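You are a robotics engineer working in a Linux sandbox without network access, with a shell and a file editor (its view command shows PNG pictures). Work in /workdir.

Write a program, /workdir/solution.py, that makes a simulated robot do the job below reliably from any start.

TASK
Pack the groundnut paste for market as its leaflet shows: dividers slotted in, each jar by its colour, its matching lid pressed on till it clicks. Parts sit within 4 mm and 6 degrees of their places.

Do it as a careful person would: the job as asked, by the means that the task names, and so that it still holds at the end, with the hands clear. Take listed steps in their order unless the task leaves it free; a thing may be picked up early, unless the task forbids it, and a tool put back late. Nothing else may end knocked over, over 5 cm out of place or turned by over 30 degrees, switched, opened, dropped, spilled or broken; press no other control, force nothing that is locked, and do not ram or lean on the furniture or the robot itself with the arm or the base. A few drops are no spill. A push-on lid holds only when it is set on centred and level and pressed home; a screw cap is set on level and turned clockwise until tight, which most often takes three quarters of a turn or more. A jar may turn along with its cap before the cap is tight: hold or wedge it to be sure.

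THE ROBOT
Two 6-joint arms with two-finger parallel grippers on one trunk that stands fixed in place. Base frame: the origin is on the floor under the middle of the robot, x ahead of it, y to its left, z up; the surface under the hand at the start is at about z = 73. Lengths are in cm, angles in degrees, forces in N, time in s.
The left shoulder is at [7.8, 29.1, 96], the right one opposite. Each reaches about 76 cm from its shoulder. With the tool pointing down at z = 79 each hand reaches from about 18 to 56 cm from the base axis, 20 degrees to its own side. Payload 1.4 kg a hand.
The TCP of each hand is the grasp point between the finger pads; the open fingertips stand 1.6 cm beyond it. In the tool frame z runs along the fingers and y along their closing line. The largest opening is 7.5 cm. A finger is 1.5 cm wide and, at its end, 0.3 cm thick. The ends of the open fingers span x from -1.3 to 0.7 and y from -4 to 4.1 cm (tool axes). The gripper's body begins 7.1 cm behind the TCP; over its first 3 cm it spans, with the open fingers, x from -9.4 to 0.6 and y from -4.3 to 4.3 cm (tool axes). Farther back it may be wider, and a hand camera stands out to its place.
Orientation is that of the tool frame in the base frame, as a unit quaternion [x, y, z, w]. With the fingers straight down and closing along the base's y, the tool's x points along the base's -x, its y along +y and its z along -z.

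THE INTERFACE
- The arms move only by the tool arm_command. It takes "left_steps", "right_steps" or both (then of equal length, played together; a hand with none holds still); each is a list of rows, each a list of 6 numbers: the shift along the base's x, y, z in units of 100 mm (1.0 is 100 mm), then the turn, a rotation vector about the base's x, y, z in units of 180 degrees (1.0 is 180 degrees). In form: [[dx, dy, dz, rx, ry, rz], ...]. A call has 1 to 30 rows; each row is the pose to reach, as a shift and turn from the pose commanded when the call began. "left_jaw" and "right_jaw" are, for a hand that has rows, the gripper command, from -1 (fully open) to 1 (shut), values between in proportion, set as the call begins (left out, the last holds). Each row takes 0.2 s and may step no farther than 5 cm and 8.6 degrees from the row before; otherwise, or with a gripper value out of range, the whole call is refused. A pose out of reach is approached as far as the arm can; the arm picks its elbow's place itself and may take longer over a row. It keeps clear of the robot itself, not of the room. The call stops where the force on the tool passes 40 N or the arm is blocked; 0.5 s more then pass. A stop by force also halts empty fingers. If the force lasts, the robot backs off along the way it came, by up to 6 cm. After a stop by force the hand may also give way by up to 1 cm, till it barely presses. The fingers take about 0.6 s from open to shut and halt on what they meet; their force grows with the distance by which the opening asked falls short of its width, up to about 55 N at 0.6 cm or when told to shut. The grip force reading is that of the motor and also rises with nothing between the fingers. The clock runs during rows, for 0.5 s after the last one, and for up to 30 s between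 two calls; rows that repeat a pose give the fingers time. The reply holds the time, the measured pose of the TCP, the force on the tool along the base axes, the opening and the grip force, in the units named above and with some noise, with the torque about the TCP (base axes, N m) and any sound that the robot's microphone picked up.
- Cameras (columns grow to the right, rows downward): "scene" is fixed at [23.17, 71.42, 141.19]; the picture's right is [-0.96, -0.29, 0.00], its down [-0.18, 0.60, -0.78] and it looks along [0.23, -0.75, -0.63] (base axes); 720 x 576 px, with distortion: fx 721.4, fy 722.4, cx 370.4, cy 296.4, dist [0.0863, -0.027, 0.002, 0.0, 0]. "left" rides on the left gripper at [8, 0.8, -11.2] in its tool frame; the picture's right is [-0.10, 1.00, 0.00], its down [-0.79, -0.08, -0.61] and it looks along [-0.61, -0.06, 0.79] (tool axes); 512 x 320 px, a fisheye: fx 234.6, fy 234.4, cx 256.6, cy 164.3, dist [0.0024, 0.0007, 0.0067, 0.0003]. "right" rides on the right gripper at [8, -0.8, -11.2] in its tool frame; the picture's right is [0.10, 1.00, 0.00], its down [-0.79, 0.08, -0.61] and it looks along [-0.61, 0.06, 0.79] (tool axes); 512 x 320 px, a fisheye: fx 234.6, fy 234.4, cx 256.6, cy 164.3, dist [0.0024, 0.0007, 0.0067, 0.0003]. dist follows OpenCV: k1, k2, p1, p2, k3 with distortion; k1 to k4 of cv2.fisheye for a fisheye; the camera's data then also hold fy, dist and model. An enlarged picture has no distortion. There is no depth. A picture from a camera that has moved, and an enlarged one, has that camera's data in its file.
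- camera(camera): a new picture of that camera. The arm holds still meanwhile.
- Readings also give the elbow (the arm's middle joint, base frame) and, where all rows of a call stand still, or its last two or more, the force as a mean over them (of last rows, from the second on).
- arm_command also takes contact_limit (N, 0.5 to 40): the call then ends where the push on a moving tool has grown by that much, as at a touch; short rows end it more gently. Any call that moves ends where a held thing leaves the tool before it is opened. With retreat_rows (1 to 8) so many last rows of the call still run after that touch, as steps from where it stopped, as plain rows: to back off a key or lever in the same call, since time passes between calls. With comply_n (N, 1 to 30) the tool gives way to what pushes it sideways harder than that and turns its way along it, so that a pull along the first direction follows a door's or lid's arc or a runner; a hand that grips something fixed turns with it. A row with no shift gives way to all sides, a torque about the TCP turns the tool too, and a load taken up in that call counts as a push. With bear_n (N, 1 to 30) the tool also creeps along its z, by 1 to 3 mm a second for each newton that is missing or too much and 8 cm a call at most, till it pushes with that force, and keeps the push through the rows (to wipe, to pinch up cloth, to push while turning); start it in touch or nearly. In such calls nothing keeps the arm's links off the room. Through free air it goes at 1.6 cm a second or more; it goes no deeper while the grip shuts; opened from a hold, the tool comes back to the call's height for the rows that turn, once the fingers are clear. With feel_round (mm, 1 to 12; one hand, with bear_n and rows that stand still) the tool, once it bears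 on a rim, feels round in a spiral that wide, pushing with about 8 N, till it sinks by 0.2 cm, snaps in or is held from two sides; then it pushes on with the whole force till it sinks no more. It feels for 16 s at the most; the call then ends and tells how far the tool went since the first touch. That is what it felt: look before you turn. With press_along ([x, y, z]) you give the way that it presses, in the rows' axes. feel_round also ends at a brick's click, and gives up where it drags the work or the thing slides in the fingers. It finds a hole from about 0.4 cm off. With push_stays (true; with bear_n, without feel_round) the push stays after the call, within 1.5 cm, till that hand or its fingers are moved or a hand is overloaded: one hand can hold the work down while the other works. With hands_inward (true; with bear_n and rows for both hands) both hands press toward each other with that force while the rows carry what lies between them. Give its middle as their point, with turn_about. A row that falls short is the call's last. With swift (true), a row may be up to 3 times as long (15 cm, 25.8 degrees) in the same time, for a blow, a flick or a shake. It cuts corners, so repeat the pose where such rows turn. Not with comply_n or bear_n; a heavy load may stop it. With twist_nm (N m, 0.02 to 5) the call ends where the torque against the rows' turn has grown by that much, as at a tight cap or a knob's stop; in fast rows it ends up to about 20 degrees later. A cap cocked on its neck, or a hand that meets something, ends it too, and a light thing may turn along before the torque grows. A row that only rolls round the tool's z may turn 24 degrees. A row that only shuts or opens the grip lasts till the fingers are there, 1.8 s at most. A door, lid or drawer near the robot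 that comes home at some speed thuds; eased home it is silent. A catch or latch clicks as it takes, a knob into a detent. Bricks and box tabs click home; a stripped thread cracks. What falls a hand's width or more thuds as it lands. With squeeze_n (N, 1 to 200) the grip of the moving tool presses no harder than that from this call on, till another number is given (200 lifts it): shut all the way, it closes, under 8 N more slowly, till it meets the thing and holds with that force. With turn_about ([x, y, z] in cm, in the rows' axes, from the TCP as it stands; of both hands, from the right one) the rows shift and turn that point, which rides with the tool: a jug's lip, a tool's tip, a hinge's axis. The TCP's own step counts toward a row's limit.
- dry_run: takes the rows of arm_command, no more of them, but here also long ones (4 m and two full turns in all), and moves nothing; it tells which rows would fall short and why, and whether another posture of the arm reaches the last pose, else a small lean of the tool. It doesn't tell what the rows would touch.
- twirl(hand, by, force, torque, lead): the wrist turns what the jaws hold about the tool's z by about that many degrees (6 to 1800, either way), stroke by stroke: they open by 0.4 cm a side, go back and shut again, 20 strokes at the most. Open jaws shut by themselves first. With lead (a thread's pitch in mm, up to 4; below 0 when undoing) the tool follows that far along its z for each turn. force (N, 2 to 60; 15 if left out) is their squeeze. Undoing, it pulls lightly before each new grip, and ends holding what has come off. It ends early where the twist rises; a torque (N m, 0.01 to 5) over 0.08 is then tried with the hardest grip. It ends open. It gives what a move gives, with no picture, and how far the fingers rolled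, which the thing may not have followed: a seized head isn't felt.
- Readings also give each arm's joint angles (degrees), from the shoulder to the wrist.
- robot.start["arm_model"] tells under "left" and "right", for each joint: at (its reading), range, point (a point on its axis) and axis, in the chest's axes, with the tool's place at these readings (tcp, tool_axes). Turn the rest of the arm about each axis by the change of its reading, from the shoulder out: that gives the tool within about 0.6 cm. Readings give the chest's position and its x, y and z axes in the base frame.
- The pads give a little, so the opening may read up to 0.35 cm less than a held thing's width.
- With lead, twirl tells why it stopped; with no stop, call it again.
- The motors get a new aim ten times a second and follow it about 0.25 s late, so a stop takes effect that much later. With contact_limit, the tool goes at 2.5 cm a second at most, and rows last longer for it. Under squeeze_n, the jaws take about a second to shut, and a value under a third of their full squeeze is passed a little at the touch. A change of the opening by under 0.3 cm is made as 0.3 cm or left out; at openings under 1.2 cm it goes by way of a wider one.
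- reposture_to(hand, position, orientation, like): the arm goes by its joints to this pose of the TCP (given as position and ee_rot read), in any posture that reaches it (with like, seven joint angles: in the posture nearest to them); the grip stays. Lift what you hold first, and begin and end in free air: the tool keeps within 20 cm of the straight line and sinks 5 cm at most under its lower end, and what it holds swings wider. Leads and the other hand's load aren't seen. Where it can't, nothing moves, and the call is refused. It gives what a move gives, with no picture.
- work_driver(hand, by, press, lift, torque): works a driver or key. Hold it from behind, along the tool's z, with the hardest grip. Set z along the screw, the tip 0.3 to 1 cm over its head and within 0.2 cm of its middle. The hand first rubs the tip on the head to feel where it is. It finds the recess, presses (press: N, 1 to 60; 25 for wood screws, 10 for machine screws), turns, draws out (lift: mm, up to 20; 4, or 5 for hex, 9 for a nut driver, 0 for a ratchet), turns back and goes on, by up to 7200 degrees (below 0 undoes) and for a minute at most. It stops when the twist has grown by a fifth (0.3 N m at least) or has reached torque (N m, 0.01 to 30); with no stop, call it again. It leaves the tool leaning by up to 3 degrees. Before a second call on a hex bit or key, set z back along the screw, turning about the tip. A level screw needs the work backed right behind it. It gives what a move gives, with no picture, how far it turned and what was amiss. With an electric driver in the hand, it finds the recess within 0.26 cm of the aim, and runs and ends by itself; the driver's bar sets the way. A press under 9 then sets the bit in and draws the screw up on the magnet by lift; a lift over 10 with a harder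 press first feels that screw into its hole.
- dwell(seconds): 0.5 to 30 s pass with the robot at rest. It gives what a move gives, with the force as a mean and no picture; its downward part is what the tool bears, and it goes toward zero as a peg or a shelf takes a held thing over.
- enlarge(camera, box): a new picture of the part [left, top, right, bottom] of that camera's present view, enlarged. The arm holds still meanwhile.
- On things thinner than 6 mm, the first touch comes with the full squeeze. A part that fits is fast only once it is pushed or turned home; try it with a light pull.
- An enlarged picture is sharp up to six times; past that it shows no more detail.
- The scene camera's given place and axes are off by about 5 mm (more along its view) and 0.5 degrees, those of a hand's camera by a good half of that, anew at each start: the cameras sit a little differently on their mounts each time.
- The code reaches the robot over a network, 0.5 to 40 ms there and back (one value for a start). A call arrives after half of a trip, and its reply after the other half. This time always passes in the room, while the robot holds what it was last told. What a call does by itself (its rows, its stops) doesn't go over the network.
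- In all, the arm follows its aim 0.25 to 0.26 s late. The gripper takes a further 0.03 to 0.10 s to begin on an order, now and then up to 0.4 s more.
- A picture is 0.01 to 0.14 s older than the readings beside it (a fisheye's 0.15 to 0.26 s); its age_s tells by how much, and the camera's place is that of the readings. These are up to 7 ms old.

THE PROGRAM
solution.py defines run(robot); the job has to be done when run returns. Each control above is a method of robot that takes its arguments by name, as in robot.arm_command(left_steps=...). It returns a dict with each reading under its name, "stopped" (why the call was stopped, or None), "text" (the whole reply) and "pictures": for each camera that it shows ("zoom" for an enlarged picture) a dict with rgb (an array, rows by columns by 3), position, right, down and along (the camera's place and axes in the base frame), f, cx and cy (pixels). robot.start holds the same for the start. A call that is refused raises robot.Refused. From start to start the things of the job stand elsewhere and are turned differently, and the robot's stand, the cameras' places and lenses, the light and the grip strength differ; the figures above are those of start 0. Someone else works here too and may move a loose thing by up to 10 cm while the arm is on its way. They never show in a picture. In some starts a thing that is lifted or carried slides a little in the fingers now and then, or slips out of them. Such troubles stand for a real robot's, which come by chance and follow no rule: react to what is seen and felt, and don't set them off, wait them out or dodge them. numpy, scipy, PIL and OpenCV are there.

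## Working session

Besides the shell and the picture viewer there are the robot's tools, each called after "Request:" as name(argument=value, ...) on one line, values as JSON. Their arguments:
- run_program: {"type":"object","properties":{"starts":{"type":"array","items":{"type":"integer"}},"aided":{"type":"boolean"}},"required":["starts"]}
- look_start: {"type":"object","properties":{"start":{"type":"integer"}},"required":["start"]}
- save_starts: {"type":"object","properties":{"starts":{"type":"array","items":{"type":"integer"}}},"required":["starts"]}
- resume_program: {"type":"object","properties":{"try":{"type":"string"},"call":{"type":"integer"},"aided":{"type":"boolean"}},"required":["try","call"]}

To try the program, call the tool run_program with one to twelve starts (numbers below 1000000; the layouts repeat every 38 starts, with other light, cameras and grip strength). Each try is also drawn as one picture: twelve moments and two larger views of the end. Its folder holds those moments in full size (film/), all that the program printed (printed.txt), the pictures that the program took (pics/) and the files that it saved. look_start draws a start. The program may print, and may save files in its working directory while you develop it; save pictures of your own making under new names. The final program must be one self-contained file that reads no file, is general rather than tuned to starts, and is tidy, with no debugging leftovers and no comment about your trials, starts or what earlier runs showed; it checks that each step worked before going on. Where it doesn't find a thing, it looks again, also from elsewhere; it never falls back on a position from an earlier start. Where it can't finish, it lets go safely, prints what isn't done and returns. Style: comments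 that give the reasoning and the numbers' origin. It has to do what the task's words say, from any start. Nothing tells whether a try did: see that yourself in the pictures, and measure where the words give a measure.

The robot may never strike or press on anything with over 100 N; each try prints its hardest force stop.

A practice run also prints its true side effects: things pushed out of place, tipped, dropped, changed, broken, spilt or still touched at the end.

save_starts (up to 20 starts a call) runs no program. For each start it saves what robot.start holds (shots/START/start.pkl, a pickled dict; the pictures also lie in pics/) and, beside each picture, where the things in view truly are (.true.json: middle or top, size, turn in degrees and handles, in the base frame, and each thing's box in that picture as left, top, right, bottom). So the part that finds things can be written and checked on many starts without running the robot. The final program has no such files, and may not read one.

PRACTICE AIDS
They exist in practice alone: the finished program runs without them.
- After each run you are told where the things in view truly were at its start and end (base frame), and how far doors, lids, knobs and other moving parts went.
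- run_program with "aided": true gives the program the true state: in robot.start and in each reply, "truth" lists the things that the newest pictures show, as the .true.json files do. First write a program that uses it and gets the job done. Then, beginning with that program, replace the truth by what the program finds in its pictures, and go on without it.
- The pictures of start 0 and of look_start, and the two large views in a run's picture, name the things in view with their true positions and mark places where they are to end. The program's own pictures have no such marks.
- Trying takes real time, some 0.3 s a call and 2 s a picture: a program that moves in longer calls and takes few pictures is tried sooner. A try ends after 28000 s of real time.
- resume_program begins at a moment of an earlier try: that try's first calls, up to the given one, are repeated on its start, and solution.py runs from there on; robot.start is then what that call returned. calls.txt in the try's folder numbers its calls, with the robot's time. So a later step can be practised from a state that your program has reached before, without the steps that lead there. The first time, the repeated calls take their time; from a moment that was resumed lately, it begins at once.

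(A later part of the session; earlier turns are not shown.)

```bash
cd /workdir/dev && cat src/40_arm.py src/50_world.py
```

```text
# ---------------------------------------------------------------------------
# An arm. Its joints are: swing, shoulder, elbow, wrist pitch, wrist side, roll.
# The lengths and ranges are those of robot.start["arm_model"].
# ---------------------------------------------------------------------------

UPPER_ARM, FOREARM, WRIST, STRAIGHT = 26.4, 25.22, 7.4, 13.76
TOOL_FROM_WRIST = np.array([4.4, 0.0, 16.63])
DOWN = np.diag([-1.0, 1.0, -1.0])
# The ranges less some room for the dither; the elbow stays well short of straight.
LOWEST = np.array([-120.0, -60.0, 29.0, -85.0, -80.0, -115.0])
HIGHEST = np.array([120.0, 110.0, 165.0, 85.0, 80.0, 115.0])
# Friction holds each joint until its command is about this far off. The signs
# make the joints' swings cancel at the tool, so that dithered rows stay short.
DEAD_BAND = np.array([0.55, 2.2, -1.6, -1.3, -1.1, 0.8])
# The joints are springs; these rates (N m per degree) make the read force match the one asked for.
STIFFNESS = np.radians([80.0, 80.0, 80.0, 10.0, 10.0, 10.0])
FULL_OPENING = 7.5
# The part of a hand's picture that shows the fingers, what they hold and what lies round it.
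AT_THE_FINGERS = [106, 0, 406, 260]


def shoulder(side):
    return np.array([6.0, 30.0 * side, 96.0])


def forward(side, q):
    a, b, c = np.cumsum(q[1:4])
    out = 2.0 + UPPER_ARM * sin(a) + FOREARM * sin(b - STRAIGHT) + WRIST * sin(c)
    up = UPPER_ARM * cos(a) + FOREARM * cos(b - STRAIGHT) + WRIST * cos(c)
    R = turn(2, q[0]) @ turn(1, c - 180) @ turn(0, q[4]) @ turn(2, q[5]) @ DOWN
    return pose(shoulder(side) + out * toward(q[0]) + up * UP + R @ TOOL_FROM_WRIST, R)


def inverse(side, T, elbow=STRAIGHT):
    """The joints for a tool pose. Where the elbow would have to be straighter than given, the tool falls short."""
    wrist = T[:3, 3] - T[:3, :3] @ TOOL_FROM_WRIST - shoulder(side)
    swing = bearing(wrist)
    M = turn(2, -swing) @ T[:3, :3] @ DOWN
    pitch = 180 + bearing((M[2, 2], M[0, 2]))
    out, up = norm(wrist[:2]) - 2.0 - WRIST * sin(pitch), wrist[2] - WRIST * cos(pitch)
    bend = np.degrees(np.arccos(np.clip(
        (out ** 2 + up ** 2 - UPPER_ARM ** 2 - FOREARM ** 2) / (2 * UPPER_ARM * FOREARM), -1, cos(elbow - STRAIGHT))))
    a = bearing((up, out)) - bearing((UPPER_ARM + FOREARM * cos(bend), FOREARM * sin(bend)))
    b = bend + STRAIGHT
    return np.array([swing, a, b, pitch - a - b, -np.degrees(np.arcsin(M[1, 2])), bearing((M[1, 1], M[1, 0]))])


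def limbs(side, T):
    """Points along an arm whose tool is at T: from the shoulder by elbow and wrist to the tool, and back to the camera."""
    swing, lift = inverse(side, T)[:2]
    chain = [shoulder(side), shoulder(side) + UPPER_ARM * (sin(lift) * toward(swing) + cos(lift) * UP),
             *apply(T, [-TOOL_FROM_WRIST, (0, 0, 0), (8, 0, -11.2)])]
    return np.vstack([np.linspace(a, b, 6) for a, b in zip(chain, chain[1:])])


def attitude(heading, tilt):
    """Tool axes with a level closing line, the fingers leaning from straight down toward the heading."""
    return turn(2, heading) @ turn(1, -tilt) @ DOWN


class Trouble(Exception):
    """A step did not go as planned; the text says what was seen or felt."""


class Stopped(Trouble):
    """The robot has ended a move early."""


class Lost(Trouble):
    def __init__(self, thing, text=None):
        super().__init__(text or f"the {thing} is not where it was")
        self.thing = thing


class Arm:
    """Takes and gives true poses: `offsets` holds how far the joints lie from their readings."""

    def __init__(self, robot, name):
        self.robot, self.name, self.side = robot, name, 1 if name == "left" else -1
        self.offsets = np.zeros(6)
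        self.snaps = 0
        self.take(robot.start)
        # Where the joints would come to rest without friction; all rows count from here.
        self.rest, self.unsure = self.joints, 20.0
        self.given_mount = self.mount = inv(self.tool) @ View(robot.start["pictures"][name]).T
        # What it holds, that thing's pose in the tool's frame, and the hold that was planned for it.
        self.held, self.grip, self.hold = None, None, None
        self.views = []     # the latest pictures of a held divider, in the tool's frame

    def take(self, reply):
        R = Rotation.from_quat(reply[self.name + "_ee_rot"]).as_matrix()
        self.joints = inverse(self.side, pose(reply[self.name + "_position"], R))
        self.opening = reply[self.name + "_opening"]
        self.snaps += any("heard" in line and ("snap" in line or "click" in line) for line in reply["text"].splitlines())
        self.reply = reply

    @property
    def tool(self):
        return forward(self.side, self.joints + self.offsets)

    @property
    def aim(self):
        return forward(self.side, self.rest + self.offsets)

    def solve(self, T):
        """The joint readings that come nearest to a pose."""
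        return np.clip(inverse(self.side, T, LOWEST[2] + self.offsets[2]) - self.offsets, LOWEST, HIGHEST)

    def slack(self, T):
        """Degrees left to the nearest joint limit; below zero out of reach."""
        q = inverse(self.side, T) - self.offsets
        return min((q - LOWEST).min(), (HIGHEST - q).min())

    def look(self, wide=False):
        """A picture of the hand's camera, whole or enlarged, with the best known pose of that camera."""
        # The picture is older than its readings, so the elbow must have stopped ringing.
        for _ in range(4):
            before = self.tool
            self.play([self.rest])
            if gap(before, self.tool)[0] < 0.05:
                break
        if wide:
            view = View(self.robot.camera(camera=self.name)["pictures"][self.name])
        else:
            view = View(self.robot.enlarge(camera=self.name, box=AT_THE_FINGERS)["pictures"]["zoom"])
        self.joints = view.joints = inverse(self.side, view.T @ inv(self.given_mount))
        self.place(view)
        return view

    def place(self, view):
        """Brings a view and the held thing in line with what is now known of the arm's errors."""
        tool = forward(self.side, view.joints + self.offsets)
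        view.T, view.hand = tool @ self.mount, hand_mask(tool, self.opening)
        if self.held:
            self.held.T = self.tool @ self.grip

    def find_mount(self, views):
        """The camera sits up to 1 cm off its given mount; its pictures of the open fingers tell how."""
        for view in views:
            view.T, view.hand = self.given_mount, [(np.eye(4), PALM_MASK)]
        fingers = [(pose((0, s * self.opening / 2, 0)), FINGERS[s]) for s in (-1, 1)]
        columns = np.kron(np.eye(2), self.given_mount[:3, :3]) @ spread(0.3, [0.3, 0.3, 0.5])
        fit, _ = best_fit(views, fingers, [], self.given_mount[:3, 3], [columns, 1.5 * columns, 2 * columns], 0.52)
        note("fingers", fit)
        if fit.score < 0.35:
            raise Trouble(f"the {self.name} camera does not show its fingers")
        self.mount = inv(fit.motion) @ self.given_mount

    def play(self, path, opening=None, **options):
        """Runs rows through these joint readings, in as many calls as it takes."""
        if opening is not None:
            options[self.name + "_jaw"] = float(1 - 2 * opening / FULL_OPENING)
        # A row may step 5 cm and 8.6 degrees at most; longer steps are split.
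        chain, path = [self.rest] + list(path), []
        for a, b in zip(chain, chain[1:]):
            shift, angle = gap(forward(self.side, a), forward(self.side, b))
            path += list(np.linspace(a, b, int(max(shift / 4.5, angle / 7.8)) + 2)[1:])
        for first in range(0, len(path), 30):
            part, base = path[first:first + 30], forward(self.side, self.rest)
            options[self.name + "_steps"] = [
                [*((T[:3, 3] - base[:3, 3]) / 10).tolist(), *(rotvec(T[:3, :3] @ base[:3, :3].T) / 180).tolist()]
                for T in (forward(self.side, q) for q in part)]
            try:
                self.take(self.robot.arm_command(**options))
            except self.robot.Refused as refusal:
                raise Trouble(f"a move was refused: {refusal}") from refusal
            if self.reply[self.name + "_joint angles"][3] < STRAIGHT + 3:
                self.unlock()
                raise Trouble(f"the {self.name} elbow locked straight")
            # A row that would meet the robot's own body ends the call too, which does no harm near its goal.
            if self.reply["stopped"] or "out of reach" in self.reply["text"]:
                self.rest, self.unsure = self.joints, 20.0
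                if self.reply["stopped"] or gap(self.tool, forward(self.side, path[-1] + self.offsets))[0] > 1:
                    raise Stopped(f"the {self.name} arm was stopped: {self.reply['stopped'] or 'out of reach'}")
                return
            self.rest = part[-1]

    def unlock(self):
        """Rows can't bend an elbow back that has passed through straight; a move by the joints can."""
        T = forward(self.side, inverse(self.side, raised(forward(self.side, self.joints), 6), LOWEST[2] + 10))
        like = list(self.reply[self.name + "_joint angles"])
        like[3] = LOWEST[2] + 10
        with contextlib.suppress(self.robot.Refused):
            self.take(self.robot.reposture_to(
                hand=self.name, position=T[:3, 3].tolist(), orientation=Rotation.from_matrix(T[:3, :3]).as_quat().tolist(),
                like=like))
        self.rest, self.unsure = self.joints, 20.0

    def rows(self, poses, pace):
        """Joint readings along a chain of poses, `pace` cm or 2.5 times as many degrees apart."""
        chain = [self.aim] + list(poses)
        spans = [max(d, a / 2.5) for d, a in map(gap, chain, chain[1:])]
        marks = np.r_[0, np.cumsum(spans) + 1e-6 * np.arange(1, len(chain))]
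        path = []
        for mark in np.linspace(0, marks[-1], int(np.ceil(marks[-1] / pace)) + 1)[1:]:
            i = min(np.searchsorted(marks, mark), len(spans))
            T = between(chain[i - 1], chain[i], (mark - marks[i - 1]) / (marks[i] - marks[i - 1]))
            path.append(self.solve(T))
        return path

    def glide(self, poses, pace=2.5, **options):
        """A plain move, which friction leaves up to 1 cm off."""
        path = self.rows(poses, pace)
        self.play(path + path[-1:], **options)
        self.unsure += 0.7

    def ease(self, goal, pace=0.4, fade=18, free=True, **options):
        """A move that ends within about 1.5 mm sideways and 3 mm in height.

        The commands swing across each joint's dead band, which cancels the friction
        while the joints themselves swing far less, and the swing fades out at the end.
        In free air the arm's resting place then also shows how much it sags.
        """
        shift, angle = gap(self.aim, goal)
        path = self.rows([goal], max(pace, shift / 26, angle / 65))
        moving, fading = [(q, 1.0) for q in path], [(path[-1], size) for size in np.linspace(1.0, 0.3, fade)]
        for part in [moving + fading] if len(path) + fade < 30 else [moving, fading]:
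            self.play([q + DEAD_BAND * size * (-1) ** (i // 2) for i, (q, size) in enumerate(part)] + path[-1:], **options)
        if free:
            # A running mean, as the scatter of one move is as large as the sag.
            gain = self.unsure / (self.unsure + 1)
            self.rest, self.unsure = self.rest + gain * (self.joints - self.rest), gain + 0.05

    def bear(self, steps, point, swing=1.0):
        """Dithered rows through (tool pose, downward force in N) at a point of the tool's frame.

        Merely aiming lower would make the soft arm slide outward on what it meets.
        Here each joint's spring is wound by just its share of a vertical force.
        """
        path = []
        for T, force in steps:
            q = self.solve(T)
            z = [apply(forward(self.side, q + self.offsets + 0.01 * e), point)[2] / 100 for e in np.eye(7, 6)]
            path.append(q + np.subtract(z[6], z[:6]) / np.radians(0.01) * force / STIFFNESS)
        self.play([q + DEAD_BAND * swing * (-1) ** (i // 2) for i, q in enumerate(path)] + path[-1:])

    def jaws(self, opening, rows=3, **options):
        self.play([self.rest] * rows, opening, **options)


# ---------------------------------------------------------------------------
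# The map of the bench, and the arms' errors
# ---------------------------------------------------------------------------

# The leaflet's steps: what goes in, and its seats in the crate's frame.
STEPS = [("long", None, [flat(0, 0, FLOOR)]), ("short", None, [flat(x, 0, FLOOR, 90) for x in (-CROSS_X, CROSS_X)])] + [
    (kind, colour, [flat(x, y, z) for x in (-CELL_X, 0, CELL_X)])
    for kind, z in (("jar", FLOOR), ("lid", FLOOR + LID_SEAT)) for colour, y in (("red", CELL_Y), ("yellow", -CELL_Y))]


class Thing:
    def __init__(self, kind, T, colour=None, carrier=None):
        self.colour = colour
        self.become(kind, T)
        self.carrier = carrier      # the rack or the crate that it stands in
        self.seat = None            # the place in the crate's frame that it has been packed into
        self.missing = False        # whether it has to be sought again
        self.fixes = 0              # how often its place has been corrected

    def become(self, kind, T):
        self.kind, self.T, self.solids, self.hull = kind, T, SHAPES[kind](self.colour), HULLS[kind]
        self.height = max(solid.corners[:, 2].max() for solid in self.hull)

    def __str__(self):
        names = {"long": "long divider", "short": "short divider", "capped": "jar with its lid", "fallen": "jar on its side"}
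        return f"{self.colour or ''} {names.get(self.kind, self.kind)}".strip()


def upright(T):
    """The nearest pose that stands on the table."""
    return flat(*T[:2, 3], TABLE, yaw_of(T))


class Bench:
    """Knows where things are, and learns the arms' errors from every sight of the crate.

    A Kalman filter holds the joint offsets of both arms and the crate's x, y and yaw.
    """

    def __init__(self, robot):
        self.robot = robot
        self.arms = [Arm(robot, "left"), Arm(robot, "right")]
        self.state = np.zeros(15)
        self.cov = np.diag(np.square([1.0, 1.5, 1.5, 3.0, 2.0, 3.5] * 2 + [0.0] * 3))
        for i, arm in enumerate(self.arms):
            arm.offsets = self.state[6 * i:6 * i + 6]
        self.crate, self.things = None, []
        self.home = None                # where the crate stood at first
        self.zone = np.zeros((0, 2))    # where the job's things stood at first
        self.failures = []              # the tool poses of grasps that went wrong

    def all(self, kind, colour=None):
        return [thing for thing in self.things if thing.kind == kind and colour in (None, thing.colour)]

    def loose(self, kind, colour=None):
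        return [thing for thing in self.all(kind, colour) if thing.seat is None]

    def packed(self):
        return [thing for thing in self.things if thing.seat is not None and thing.carrier]

    def open_seats(self, kind, seats):
        taken = [thing.seat for thing in self.packed() if thing.kind == kind]
        taken += [thing.seat @ pose(LID_SEAT * UP) for thing in self.all("capped") if kind == "lid"]
        return [seat for seat in seats if all(gap(seat, other)[0] > 1 for other in taken)]

    def family(self, thing):
        """A thing and all that stands in it."""
        return [thing] + [other for other in self.things if other.carrier is thing]

    def bodies(self, *but):
        return [(thing.T, thing.solids) for thing in self.things if thing not in but] + [(np.eye(4), [SLAB_MASK])]

    def move(self, thing, T):
        motion = T @ inv(thing.T)
        for member in self.family(thing):
            member.T = motion @ member.T

    @contextlib.contextmanager
    def imagine(self, thing, T):
        """Has a thing stand elsewhere on the map for a while."""
        before = thing.T
        self.move(thing, T)
        try:
            yield
        finally:
            self.move(thing, before)

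    @contextlib.contextmanager
    def only(self, things):
        """Has the map hold just these things for a while."""
        before, self.things = self.things, things
        try:
            yield
        finally:
            self.things = before

    def put_crate(self, T):
        self.move(self.crate, T)
        self.state[12:] = T[0, 3], T[1, 3], yaw_of(T)

    def loosen_crate(self, shift, angle):
        """The crate may have moved by so much."""
        self.cov[12:, 12:] += np.diag(np.square([shift, shift, angle]))

    def sight_crate(self, view, arm, hiding=()):
        """Fits the crate, updates the filter and the view, and leaves the crate as this view shows it."""
        arm.place(view)
        self.move(self.crate, flat(*self.state[12:14], TABLE, self.state[14]))
        pivot, first, q = self.crate.T[:3, 3] + RIM * UP, 6 * self.arms.index(arm), view.joints + arm.offsets
        # The twist by which each number of the state would move the crate in the view.
        H = np.zeros((6, 15))
        H[[3, 4, 2], [12, 13, 14]] = 1
        for j, e in enumerate(np.eye(6)):
            M = forward(arm.side, q + 0.01 * e) @ inv(forward(arm.side, q))
            H[:, first + j] = -np.r_[rotvec(M[:3, :3]), apply(M, pivot) - pivot] / 0.01
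        # Three cases: the joints' usual play, which no offset explains; more play; a crate that has moved.
        covs, roots = [], []
        for play, shift, angle in ((0.15, 0.05, 0.1), (0.45, 0.2, 0.5), (0.2, 2.0, 6.0)):
            covs.append(self.cov + np.diag(np.square([0.0] * 12 + [shift, shift, angle])))
            roots.append(np.linalg.cholesky(H @ covs[-1] @ H.T + np.diag(np.square([2.5 * play] * 3 + [play] * 3))))
        # Jars hide most of the walls from a low camera, but not the dividers, which sit to within 1 mm.
        frame = [self.crate] + [thing for thing in self.packed() if thing.kind not in ROUND]
        others = self.bodies(*frame) + list(hiding)
        fit, case = best_fit([view], [(thing.T, thing.solids) for thing in frame], others, pivot, roots, 0.62)
        note(f"crate{case}", fit)
        # Shifted by a whole cell the crate still scores up to 0.6, so a big change needs a clear fit.
        if fit.score < (0.43, 0.52, 0.62)[case] or fit.count < 25:
            raise Lost(self.crate)
        seen = inv(view.T) @ fit.motion @ self.crate.T
        gain = covs[case] @ H.T @ inv(roots[case]).T
        self.state += gain @ fit.z
        self.cov = covs[case] - gain @ (np.eye(6) - fit.cov) @ gain.T
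        # The offsets change a little with posture and load.
        self.cov[first:first + 6, first:first + 6] += np.eye(6) * 0.05 ** 2
        arm.place(view)
        self.move(self.crate, view.T @ seen)

    def sight(self, views, thing, shift, lean=0.4, lift=0.15):
        """Finds a standing thing again that is known to within about `shift`."""
        family, yaw = self.family(thing), 0 if thing.kind in ROUND else 3
        spreads = [spread([lean, lean, yaw * size], [size, size, lift + size / 5]) for size in (shift, 2 * shift + 0.2)]
        fit, wide = best_fit(views, [(member.T, member.solids) for member in family], self.bodies(*family),
                          thing.T[:3, 3] + UP, spreads, 0.62)
        note(str(thing), fit)
        # A jar's brown edges hardly show on the table, and in the crate half of them lie in the dark.
        least = 0.2 if thing.seat is not None else 0.3 if thing.kind in ("jar", "fallen") else 0.45
        # A wide search may settle on a neighbour, so it has to do better, and must not end at a twin's place.
        found = fit.motion @ thing.T
        nearest = min([thing] + self.all(thing.kind, thing.colour), key=lambda twin: gap(twin.T, found)[0])
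        if fit.score < least + 0.12 * wide * (shift > 0.5) or fit.count < 12 or nearest is not thing:
            raise Lost(thing)
        self.move(thing, found)

    def sight_held(self, view, arm):
        """Follows how the held thing sits in the fingers. Gives how well this view shows it there."""
        if arm.held.kind in ROUND:
            return fit_grip(arm, [view.carried(arm.tool, self.bodies(arm.held))], [SNUG, (0.5, 5)])
        # A divider is seen edge on, and edges behind it can pass for its ends. So only small
        # changes are sought, and they have to show before three backgrounds.
        arm.views = arm.views[-2:] + [view.carried(arm.tool, [])]
        fit_grip(arm, arm.views, [SNUG])
        return grip_fit(arm, arm.views[-1:], *SNUG).score


# How far a thing usually slides and turns in the fingers from one look to the next.
SNUG = (0.08, 1.0)


def grip_fit(arm, views, slide, pitch):
    """Fits the held thing to views in the tool's frame.

    It can slide along the pads and turn about the pinch; the pads keep it from leaning toward either of them.
    """
    thing, across, up = arm.held, np.array([0.0, 1.0, 0.0]), arm.grip[:3, 2]
    # A divider may be lighter or darker than what lies behind it, so its colour is left open.
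    solids, swing = (thing.solids, 0) if thing.kind in ROUND else (divider_shape(LENGTH[thing.kind], "table"), 0.2)
    axes = np.kron(np.eye(2), np.c_[np.cross(across, up), across, up])
    return Fit(views, [(arm.grip, solids)], [], np.array(PINCH), axes @ spread([0, pitch, swing], [slide, 0.06, slide]))


def fit_grip(arm, views, plays):
    """Takes over the narrowest of these fits, unless a wider one is clearly better. Gives its score."""
    fits = [grip_fit(arm, views, *play) for play in plays]
    fit = max(fits, key=lambda fit: fit.score - 0.04 * fits.index(fit))
    note("held " + str(arm.held), fit, fits)
    arm.grip = fit.motion @ arm.grip
    arm.held.T = arm.tool @ arm.grip
    return fit.score
```

```bash
cd /workdir/dev && cat src/60_plan.py src/70_survey.py
```

```text
# ---------------------------------------------------------------------------
# Choosing grasps
# ---------------------------------------------------------------------------

# Per kind: the height of the fingertips over its foot, its width there, and the
# openings to take it and to let it go in the crate.
TIP, WIDTH, TAKE, LEAVE = ({kind: numbers[i] for kind, numbers in {
    "long": (1.6, BOARD, 3.6, 1.8),
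    "short": (1.6, BOARD, 3.6, 1.8),
    "jar": (3.9, 2 * JAR_R, FULL_OPENING, 6.1),
    "fallen": (1.4, 2 * JAR_R, FULL_OPENING, FULL_OPENING),
    "lid": (0.45, 2 * LID_R, FULL_OPENING, 6.2),
    "capped": (LID_SEAT + 0.45, 2 * LID_R, 6.6, 6.2),
    "wall": (2.4, WALL + LINER, 3.0, 2.2),
}.items()} for i in range(4))
# Where along a divider it may be taken; a short one has the long one under its middle.
ALONG = {"long": (0.0, -5.0, -7.0), "short": (-2.6,)}
# A lean adds reach, but lowers the camera behind the fingers toward the table.
TILTS = (-3, 5, 12, 19, 26, 32, 37, 41, 45, 49, 53, 57, 61, 65)
RELAY_COST = 1.4


def hand_points(opening):
    """Balls that cover a hand, in tool axes: centres and radii. The first 72 are the fingers."""
    levels = np.array([(1.55, -0.4, 0.25), (0.6, -1.3, 0.45), (-0.35, -2.2, 0.6), (-1.3, -3.1, 0.8),
                       (-3.3, -5.6, 1.6), (-5.3, -8.0, 2.4)])
    balls = [(x, s * (opening / 2 + y), z, 0.1 if z > -2 else 0.4) for s in (-1, 1) for z, back, thick in levels
             for x in (0.65, (0.65 + back) / 2, back) for y in (0, thick)]
    half = max(3.7, opening / 2 + 2.0)
    balls += [(x, y, z, 0.6) for x in (0.9, -4.2, -9.4) for y in np.linspace(-half, half, 5) for z in (-6.4, -10)]
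    balls += [(4, 0, -11.5, 1.2), (8.2, -0.8, -11.5, 2.0), (8.2, 0.8, -11.5, 2.0), (-4.4, 0, -15, 4.0)]
    return np.array(balls)[:, :3], np.array(balls)[:, 3]


def fingertip(R):
    """The lowest point of shut fingers whose axes are R, in those axes."""
    points = hand_points(0)[0][:72]
    heights = points @ R[2]
    return points[heights < heights.min() + 0.01].mean(0)


def distance(points, things):
    """How far each point lies from the nearest of the things."""
    gaps = np.full(len(points), np.inf)
    for thing in things:
        local = apply(inv(thing.T), points)
        for solid in thing.hull:
            gaps = np.minimum(gaps, solid.distance(local))
    return gaps


def berth(points, radii):
    """The least gap between these balls and the robot's slab or its shoulders."""
    slab = (points[:, ::2] - (SLAB_X, SLAB_Z)).max(1)
    shoulders = norm(abs(points[:, :2]) - shoulder(1)[:2], axis=1) - SHOULDER_R
    return (np.minimum(slab, shoulders) - radii).min()


def room(points, radii, things):
    """The least gap between these balls and the things, the table or the robot."""
    return min((np.minimum(distance(points, things), points[:, 2] - TABLE) - radii).min(), berth(points, radii))


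def trespass(bench, points, radii, y):
    """How far these balls stand out sideways beyond where the job's things are, and a thing at y.

    The neighbours' things, which the map lacks, stand as little as 4.5 cm beyond the outermost.
    """
    sides = np.r_[bench.zone[:, 1], y]
    return max(0, (points[:, 1] + radii).max() - sides.max() - 4, sides.min() - 4 - (points[:, 1] - radii).min())


def blind(arm, tool, T):
    """Whether the slab hides a thing at T from the camera of a hand at this pose."""
    eye = (tool @ arm.mount)[:3, 3]
    return SLAB_MASK.hit(eye, unit(T[None, :3, 3] + UP - eye))[0][0] < np.inf


class Hold:
    """How a hand has a thing at one place. A carry keeps the arm, the lean and the place along a divider."""

    def __init__(self, kind, key, heading):
        self.kind, self.key, self.heading, self.cost = kind, key, heading, np.inf
        self.arm, self.tilt, self.along = key

    def tool(self, T):
        """The tool's pose for the thing standing at T."""
        heading = self.heading
        if self.kind not in ROUND:
            heading += (yaw_of(T) - heading + 90) % 180 - 90
        # A lying jar is pinched under its shoulder, and `along` shifts the fingers across it.
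        if self.kind == "fallen":
            R = attitude(heading, self.tilt)
            return pose(apply(T, (1.1, self.along, JAR_R - 0.3)) - R @ PINCH, R)
        # The pinch lies 0.8 cm beyond the TCP, and the fingertips' corner is their lowest point.
        spot = apply(T, UP * TIP[self.kind]) + UP * (1.55 * cos(self.tilt) + 0.65 * sin(abs(self.tilt)))
        return pose(spot + toward(heading) * (self.along - 0.8 * sin(self.tilt)), attitude(heading, self.tilt))


def best_holds(bench, thing, T, opening, keys=None):
    """For each arm, lean and place along the thing, the cheapest hold of it at T."""
    points, radii = hand_points(opening)
    # A thing may have been seen a few millimetres too low.
    T = raised(T, max(0, TABLE - T[2, 3]))
    others = [other for other in bench.things if other is not thing and norm(other.T[:2, 3] - T[:2, 3]) < 45]
    itself, best = Thing(thing.kind, T, thing.colour), {}
    for key in itertools.product(bench.arms, TILTS, ALONG.get(thing.kind, (0.0,))) if keys is None else keys:
        arm, tilt, along = key
        outward = bearing(T[:3, 3] - shoulder(arm.side))
        headings = outward + np.arange(-90, 91, 10) if thing.kind in ROUND else yaw_of(T) + np.array([0, 180])
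        if thing.kind == "fallen":
            # The fingers have to lean toward its bottom.
            headings = [headings[int(tilt > 0)]]
        ranked = []
        for heading in headings:
            hold = Hold(thing.kind, key, heading)
            tool = hold.tool(T)
            slack = min(arm.slack(tool), arm.slack(raised(tool, 7)))
            if slack > 0:
                # From a lean of 28 degrees on, the camera looks too flat to judge distance well.
                strain = (abs(tilt - 15) / 25 + max(0, tilt - 28) / 10 + abs(wrap(heading - outward)) / 120
                          + max(0, 15 - slack) / 6)
                if thing.kind == "fallen":
                    # The more the hand leans, the less the jar does when it is let go.
                    strain = abs(abs(tilt) - 40) / 20 + abs(along) + max(0, 15 - slack) / 6
                ranked.append((strain + abs(along) / 15, hold, tool))
        for strain, hold, tool in sorted(ranked, key=lambda entry: entry[0]):
            if key in best and strain >= best[key].cost:
                break
            placed = apply(tool, points)
            free = min(room(placed[:72], radii[:72], others) + 0.3, room(placed[72:], radii[72:], others + [itself]))
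            failed = sum(norm(apply(other, points) - placed, axis=1).max() < 5 for other in bench.failures)
            # The robot shuns its own body by its readings, which may be 2 cm off.
            hold.cost = (strain + 3 * max(0, 0.6 - free) + max(0, 2 - berth(placed, radii))
                         + 0.6 * trespass(bench, placed, radii, T[1, 3]) + 1.5 * (blind(arm, tool, T) + failed))
            if free > 0.1 and (key not in best or hold.cost < best[key].cost):
                best[key] = hold
    return best


def easiest(holds):
    return min(holds.values(), key=lambda hold: hold.cost)


def cheapest(takes, leaves):
    """The best carry between two places, as (cost, hold to take, hold to leave)."""
    pairs = [(takes[key].cost + leaves[key].cost, takes[key], leaves[key]) for key in takes if key in leaves]
    return min(pairs, key=lambda pair: pair[0], default=(np.inf, None, None))


def free_spots(bench, thing):
    """Places among the job's things with room to set a jar or lid down, the handiest for both arms first."""
    points, fence = GROUND[::4, ::4].reshape(-1, 3), ConvexHull(bench.zone).equations
    points = points[((points[:, :2] @ fence[:, :2].T + fence[:, 2]).max(1) < 0)
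                    & (distance(points + UP, [other for other in bench.things if other is not thing]) > JAR_R + 2.2)]
    while len(points):
        spot = points[norm(points[:, :2] - (42, 0), axis=1).argmin()]
        points = points[norm(points - spot, axis=1) > 5]
        yield flat(*spot)


def relay(bench, thing, takes, leaves=None):
    """The best spot on the table at which to change the hold: (cost, hold to take, hold to leave, spot).

    With no seat to go on to, the spot has to suit a time when the crate is full.
    """
    ways = [(np.inf, None, None, None)]
    with bench.only(bench.things + ([] if leaves else [Thing("load", bench.crate.T)])):
        for spot in itertools.islice(free_spots(bench, thing), 14):
            halfway = best_holds(bench, thing, spot, FULL_OPENING)
            cost, first, second = cheapest(takes, halfway)
            if first:
                # Setting down on the bare table needs little care.
                cost -= 0.7 * second.cost
                ways.append((cost + (cheapest(halfway, leaves)[0] if leaves else easiest(halfway).cost), first, second, spot))
            if sum(way[0] < np.inf for way in ways) == 4:
                break
    return min(ways, key=lambda way: way[0])


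def route(bench, thing, takes, leaves):
    """The best next carry toward a seat: (hold to take, hold to leave, spot on the table or None for the seat)."""
    cost, first, second = cheapest(takes, leaves)
    if thing.kind in ROUND and leaves and cost > easiest(takes).cost + easiest(leaves).cost + RELAY_COST + 0.5:
        detour, *way = relay(bench, thing, takes, leaves)
        if detour + RELAY_COST < cost:
            return way
    if not first:
        raise Trouble(f"no hold of the {thing} reaches its place")
    return first, second, None


# ---------------------------------------------------------------------------
# Getting about, and surveying the bench
# ---------------------------------------------------------------------------

# A lidded jar in the crate stands 7.5 cm high, and a plain move may sag by 1 cm.
CRUISE = TABLE + 9.2
# Things of the neighbouring benches stand up to 21 cm high.
ALOFT = TABLE + 28
# High places to look from, each for either arm: how far before the crate, how far
# from it toward the arm's own side, and the lean.
LOOKOUTS = ((24, 12, -8), (4, 16, 8), (13, 3, 0))
MORE_LOOKOUTS = ((14, 24, 0), (24, 0, -15), (0, 5, 15))
COLOURS = ("red", "yellow")


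def lowest(arm, tool):
    """The height of the lowest point of a hand and its load; over the robot's slab the hand counts as lower."""
    points, radii = hand_points(arm.opening)
    x, _, z = apply(tool, points).T - radii
    low = (z - (x < SLAB_X + 1) * (SLAB_Z + 1 - CRUISE)).min()
    if arm.held:
        low = min(low, apply(tool @ arm.grip, arm.held.hull[0].corners)[:, 2].min())
    return low


def travel(arm, goal, **options):
    """Up, over everything in a straight line, and down to the goal."""
    start, poses = arm.aim, []
    joints = inverse(arm.side, start), inverse(arm.side, goal)
    for t in np.linspace(0, 1, 13):
        # The wrist turns as its joints would, so it never passes their limits.
        R = forward(arm.side, joints[0] + t * (joints[1] - joints[0]))[:3, :3]
        T = pose(between(start, goal, t)[:3, 3], R)
        # Between a high and a low place, most of the way is gone high.
        T[2, 3] = min(start[2, 3] + 4 * t * max(0, goal[2, 3] - start[2, 3]),
                      max(start[2, 3], goal[2, 3]), goal[2, 3] + 4 * (1 - t) * max(0, start[2, 3] - goal[2, 3]))
        poses.append(raised(T, max(0, CRUISE - lowest(arm, T))))
    arm.glide(poses + [goal], **options)


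def within_reach(arm, goal):
    """A pose to look from, drawn back toward the shoulder as far as the arm needs."""
    while arm.slack(goal) < 6 and norm((goal[:3, 3] - shoulder(arm.side))[:2]) > 35:
        goal = shifted(goal, unit((shoulder(arm.side) - goal[:3, 3]) * [1, 1, 0]))
    return goal


def park(arm):
    """To the side and high, out of the other arm's way and mostly out of the scene camera's."""
    goal = pose((26, 38 * arm.side, ALOFT), DOWN)
    if gap(arm.aim, goal)[0] > 3:
        travel(arm, goal)


def call_up(bench, arm):
    """Only one arm works at a time."""
    for other in bench.arms:
        if other is not arm:
            park(other)


def lookouts(bench, arms, spots):
    """Views of the bench from one high place after another."""
    for arm, (x, y, tilt) in itertools.product(arms, spots):
        call_up(bench, arm)
        middle = bench.crate.T[:3, 3] if bench.crate else (50, 0)
        travel(arm, within_reach(arm, pose((max(21, middle[0] - x), middle[1] + y * arm.side, ALOFT), attitude(0, tilt))))
        yield arm.look(wide=True)


def search_views(bench, first):
    """Ever more views for a search: from this arm, the other, further places, and the scene camera."""
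    arms = sorted(bench.arms, key=lambda arm: arm is not first)
    yield from lookouts(bench, arms, LOOKOUTS)
    yield from lookouts(bench, arms, MORE_LOOKOUTS)
    park(arms[1])
    yield View(bench.robot.camera(camera="scene")["pictures"]["scene"])


def aligned(bench, views):
    """An arm's errors change with its posture, so each view is turned until the crate shows where it is mapped."""
    for view in views:
        fit = Fit([view], [(thing.T, thing.solids) for thing in bench.family(bench.crate)], [], view.T[:3, 3], spread(2.0, 0.4))
        yield Overview(view.carried(fit.motion, []) if fit.score > 0.45 and fit.count > 100 else view)


def spot_crate(bench, views):
    """Finds the crate by pictures whose camera may yet be some degrees off."""
    crate, best = bench.crate or Thing("crate", flat(0, 0, TABLE)), (0.55, None)
    packed = bench.family(crate)[1:]
    for overview in map(Overview, views):
        for _, T in overview.propose([crate])[:2]:
            inside = [(T @ inv(crate.T) @ thing.T, thing.solids) for thing in packed]
            fit = Fit([overview.view], [(T, CRATE)] + inside, [], T[:3, 3] + RIM * UP, spread([2.0, 2.0, 3.0], 1.5))
            note("spot crate", fit)
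            if fit.count > 100 and fit.score > best[0]:
                best = fit.score, fit.motion @ T
        if best[0] > 0.66:
            break
    if best[1] is None:
        raise Trouble("the crate is not to be seen")
    if not bench.crate:
        bench.crate = crate
        bench.things.append(crate)
    bench.put_crate(upright(best[1]))
    bench.loosen_crate(2.5, 4.0)


def overhead(bench, arm, thing, swing=0, tilt=10):
    """A picture from so close above a thing that the crate would just fit in."""
    call_up(bench, arm)
    middle = upright(thing.T)[:3, 3]
    heading = bearing(middle - shoulder(arm.side)) + swing
    goal = within_reach(arm, pose(middle + 15 * UP - (4 + tilt / 3) * toward(heading), attitude(heading, tilt)))
    travel(arm, goal)
    arm.ease(goal, fade=10)
    return arm.look()


def nearest_arm(bench, thing):
    """The arm to look at a thing with; a hand that holds something can't let the other one by."""
    return min(bench.arms, key=lambda arm: (not arm.held, norm(thing.T[:3, 3] - shoulder(arm.side))))


def crate_views(bench):
    """Three views into the crate, each placed by the crate as it shows there."""
    arm, views, seen = nearest_arm(bench, bench.crate), [], []
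    for swing in (-50, 0, 50):
        views.append(overhead(bench, arm, bench.crate, swing, 0))
        bench.sight_crate(views[-1], arm)
        seen.append(bench.crate.T)
    return [view.carried(T @ inv(bench.crate.T), []) for view, T in zip(views, seen)]


def inspect(bench, things):
    """Measures how these things stand in the crate."""
    views = crate_views(bench)
    for thing in things:
        if thing.kind in LENGTH:
            # Its slots let it do no more than stand too high, at one end or both.
            axes = np.kron(np.eye(2), thing.T[:3, :3])
            fit, _ = best_fit(views, [(thing.T, thing.solids)], bench.bodies(thing), thing.T[:3, 3],
                              [axes @ spread([0, 10 * lift, 0], [0.06, 0.06, lift]) for lift in (0.05, 0.3, 0.8)], 0.55)
            note(str(thing), fit)
            if fit.score < 0.3:
                raise Lost(thing)
            thing.T = fit.motion @ thing.T
        elif thing.kind == "jar":
            bench.sight(views, thing, 0.2, lean=0.3, lift=0.05)
        elif thing.kind == "capped":
            # Only the lid's rim is sharp enough for this, and its height is known.
            place = bench.crate.T @ thing.seat
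            fit = Fit(views, [(place, thing.solids[-1:])], bench.bodies(thing) + [(place, thing.solids[:-1])],
                      place[:3, 3], spread(0, [0.25, 0.25, 0.02]))
            note("lid of " + str(thing), fit)
            if fit.score < 0.2:
                raise Lost(thing)
            thing.T = fit.motion @ place
    note("inspect", bench)


def calibrate(bench, arm):
    """Looks at the crate from three sides, which tells the arm's joint offsets and its camera's mount."""
    for _ in range(3):
        views = [overhead(bench, arm, bench.crate, swing, tilt) for swing, tilt in ((0, 10), (-50, 25), (50, 5))]
        arm.find_mount(views)
        try:
            for view in views:
                bench.sight_crate(view, arm)
            note("calibrated", arm, bench)
            return
        except Lost:
            spot_crate(bench, search_views(bench, arm))
    raise Lost(bench.crate)


def rack_load(rack):
    """The three dividers as they stand in a full rack."""
    return [Thing(kind, rack.T @ flat(0, y, RACK_FLOOR), carrier=rack)
            for kind, y in (("long", RACK_PITCH), ("short", 0), ("short", -RACK_PITCH))]


def sightings(bench, overview, family):
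    """Where a view shows the first of these things, with the others in it: (evidence, pose)."""
    thing, found = family[0], []
    for likeness, T in overview.propose(family):
        foot = T[:3, 3] + 1.5 * UP
        sight_line = foot + np.outer(np.arange(12), unit(overview.view.T[:3, 3] - foot))
        if thing.kind == "leaflet":
            return [(likeness, T)]
        # What seems to stand in or behind another thing is its label, or a drawing on the leaflet.
        if distance(sight_line, bench.things).min() > 0.5:
            fit = Fit([overview.view], [(T @ inv(thing.T) @ member.T, member.solids) for member in family],
                      bench.bodies(), foot, spread([1, 1, 0 if thing.kind in ROUND else 3], 0.6))
            note("find " + str(thing), fit)
            T = flat(*(fit.motion @ T)[:2, 3], T[2, 3], yaw_of(fit.motion @ T))
            # Chance likenesses score up to about 0.45, and true ones about 0.7.
            if fit.score > 0.42 and fit.count > 15 and all(gap(T, other)[0] > 4 for _, other in found):
                found.append((likeness * min(1, (fit.score - 0.4) / 0.25), T))
    return found


def locate(bench, models, count, known, more):
    """The `count` best attested places of things like these families, as (kind, pose).

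    It takes all known views, and as many more as it needs.
    """
    def weight(place):
        return sum(evidence ** 2 for evidence, _, _ in place)

    def near(T, places):
        return [place for place in places if norm((place[0][2] - T)[:2, 3]) < (4.5 if models[0][0].colour else 10)]

    places, chosen = [[] for _ in models], []
    for number, overview in enumerate(itertools.chain(known, more), 1):
        for family, own in zip(models, places):
            for evidence, T in sightings(bench, overview, family):
                if not near(T, own):
                    own.append([(0, None, T)])
                place = near(T, own)[0]
                place.append((evidence, family[0].kind, T))
                place.sort(key=lambda sighting: -sighting[0])
        chosen = []
        for place in sorted(sum(places, []), key=weight, reverse=True):
            if not near(place[0][2], chosen):
                chosen.append(place)
        note("places", models[0][0], [(round(weight(p), 2), p[0][1][0] + str(len(p) - 1), p[0][2][:2, 3]) for p in chosen])
        if number >= len(known) and len(chosen) >= count and weight(chosen[count - 1]) > 0.5:
            break
    if len(chosen) < count:
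        raise Trouble(f"a {models[0][0]} is not to be seen")
    return [place[0][1:] for place in chosen[:count]]


def survey(bench):
    """Makes the map: first the crate, by which the arms are calibrated, then all the rest."""
    right = bench.arms[1]
    at_start = [View(bench.robot.start["pictures"][name]) for name in ("left", "right", "scene")]
    spot_crate(bench, itertools.chain(at_start, search_views(bench, right)))
    known = []
    for arm in bench.arms[::-1]:
        calibrate(bench, arm)
        known += lookouts(bench, [arm], LOOKOUTS)
    known = list(aligned(bench, known))

    def more(views=aligned(bench, lookouts(bench, bench.arms, MORE_LOOKOUTS))):
        for overview in views:
            known.append(overview)
            yield overview

    for kind, colour in [("leaflet", None), ("rack", None)] + list(itertools.product(("jar", "lid"), COLOURS)):
        model = Thing(kind, flat(0, 0, TABLE), colour)
        family = [model] + (rack_load(model) if kind == "rack" else [])
        # The leaflet's foot is too far for the hands' low cameras to place it well.
        views = ([Overview(at_start[-1])], itertools.chain(known, more())) if kind == "leaflet" else (list(known), more())
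        for _, T in locate(bench, [family], 3 if kind in ROUND else 1, *views):
            thing = Thing(kind, T, colour)
            bench.things += [thing] + (rack_load(thing) if kind == "rack" else [])
    bench.home = upright(bench.crate.T)
    bench.zone = np.array([thing.T[:2, 3] for thing in bench.things if thing.kind != "leaflet"])
    note("map", bench)


def find_again(bench, thing):
    """A thing has been moved or dropped. Those like it can't be told from it, so all are sought."""
    arm = nearest_arm(bench, thing)
    if thing is bench.crate:
        spot_crate(bench, search_views(bench, arm))
        bench.sight_crate(overhead(bench, arm, thing), arm)
        return
    if norm(thing.T[:2, 3] - bench.crate.T[:2, 3]) < CRATE_X and thing.carrier in (None, bench.crate):
        with contextlib.suppress(Lost):
            bench.sight(crate_views(bench), thing, 0.6, lean=3, lift=1.5)
            thing.carrier = bench.crate
            return
        thing.carrier = thing.seat = None
    thing = thing.carrier or thing
    if thing.kind in LENGTH:
        raise Trouble(f"the {thing} has fallen out of its slots")
    sought, models = bench.loose(thing.kind, thing.colour), [bench.family(thing)]
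    if thing.kind in ("jar", "fallen"):
        # A dropped jar may stand, or lie on the table or on the crate's rim.
        sought = bench.loose("jar", thing.colour) + bench.loose("fallen", thing.colour)
        models = [[Thing(kind, flat(0, 0, TABLE + z), thing.colour)] for kind, z in (("jar", 0), ("fallen", 0), ("fallen", RIM))]
    with bench.only([other for other in bench.things if other not in sought and other.carrier not in sought]):
        views = aligned(bench, search_views(bench, arm))
        places = locate(bench, models, len(sought), list(itertools.islice(views, len(LOOKOUTS))), views)
    for other, (kind, T) in zip(sought, places):
        bench.move(other, T)
        other.become(kind, T)
```

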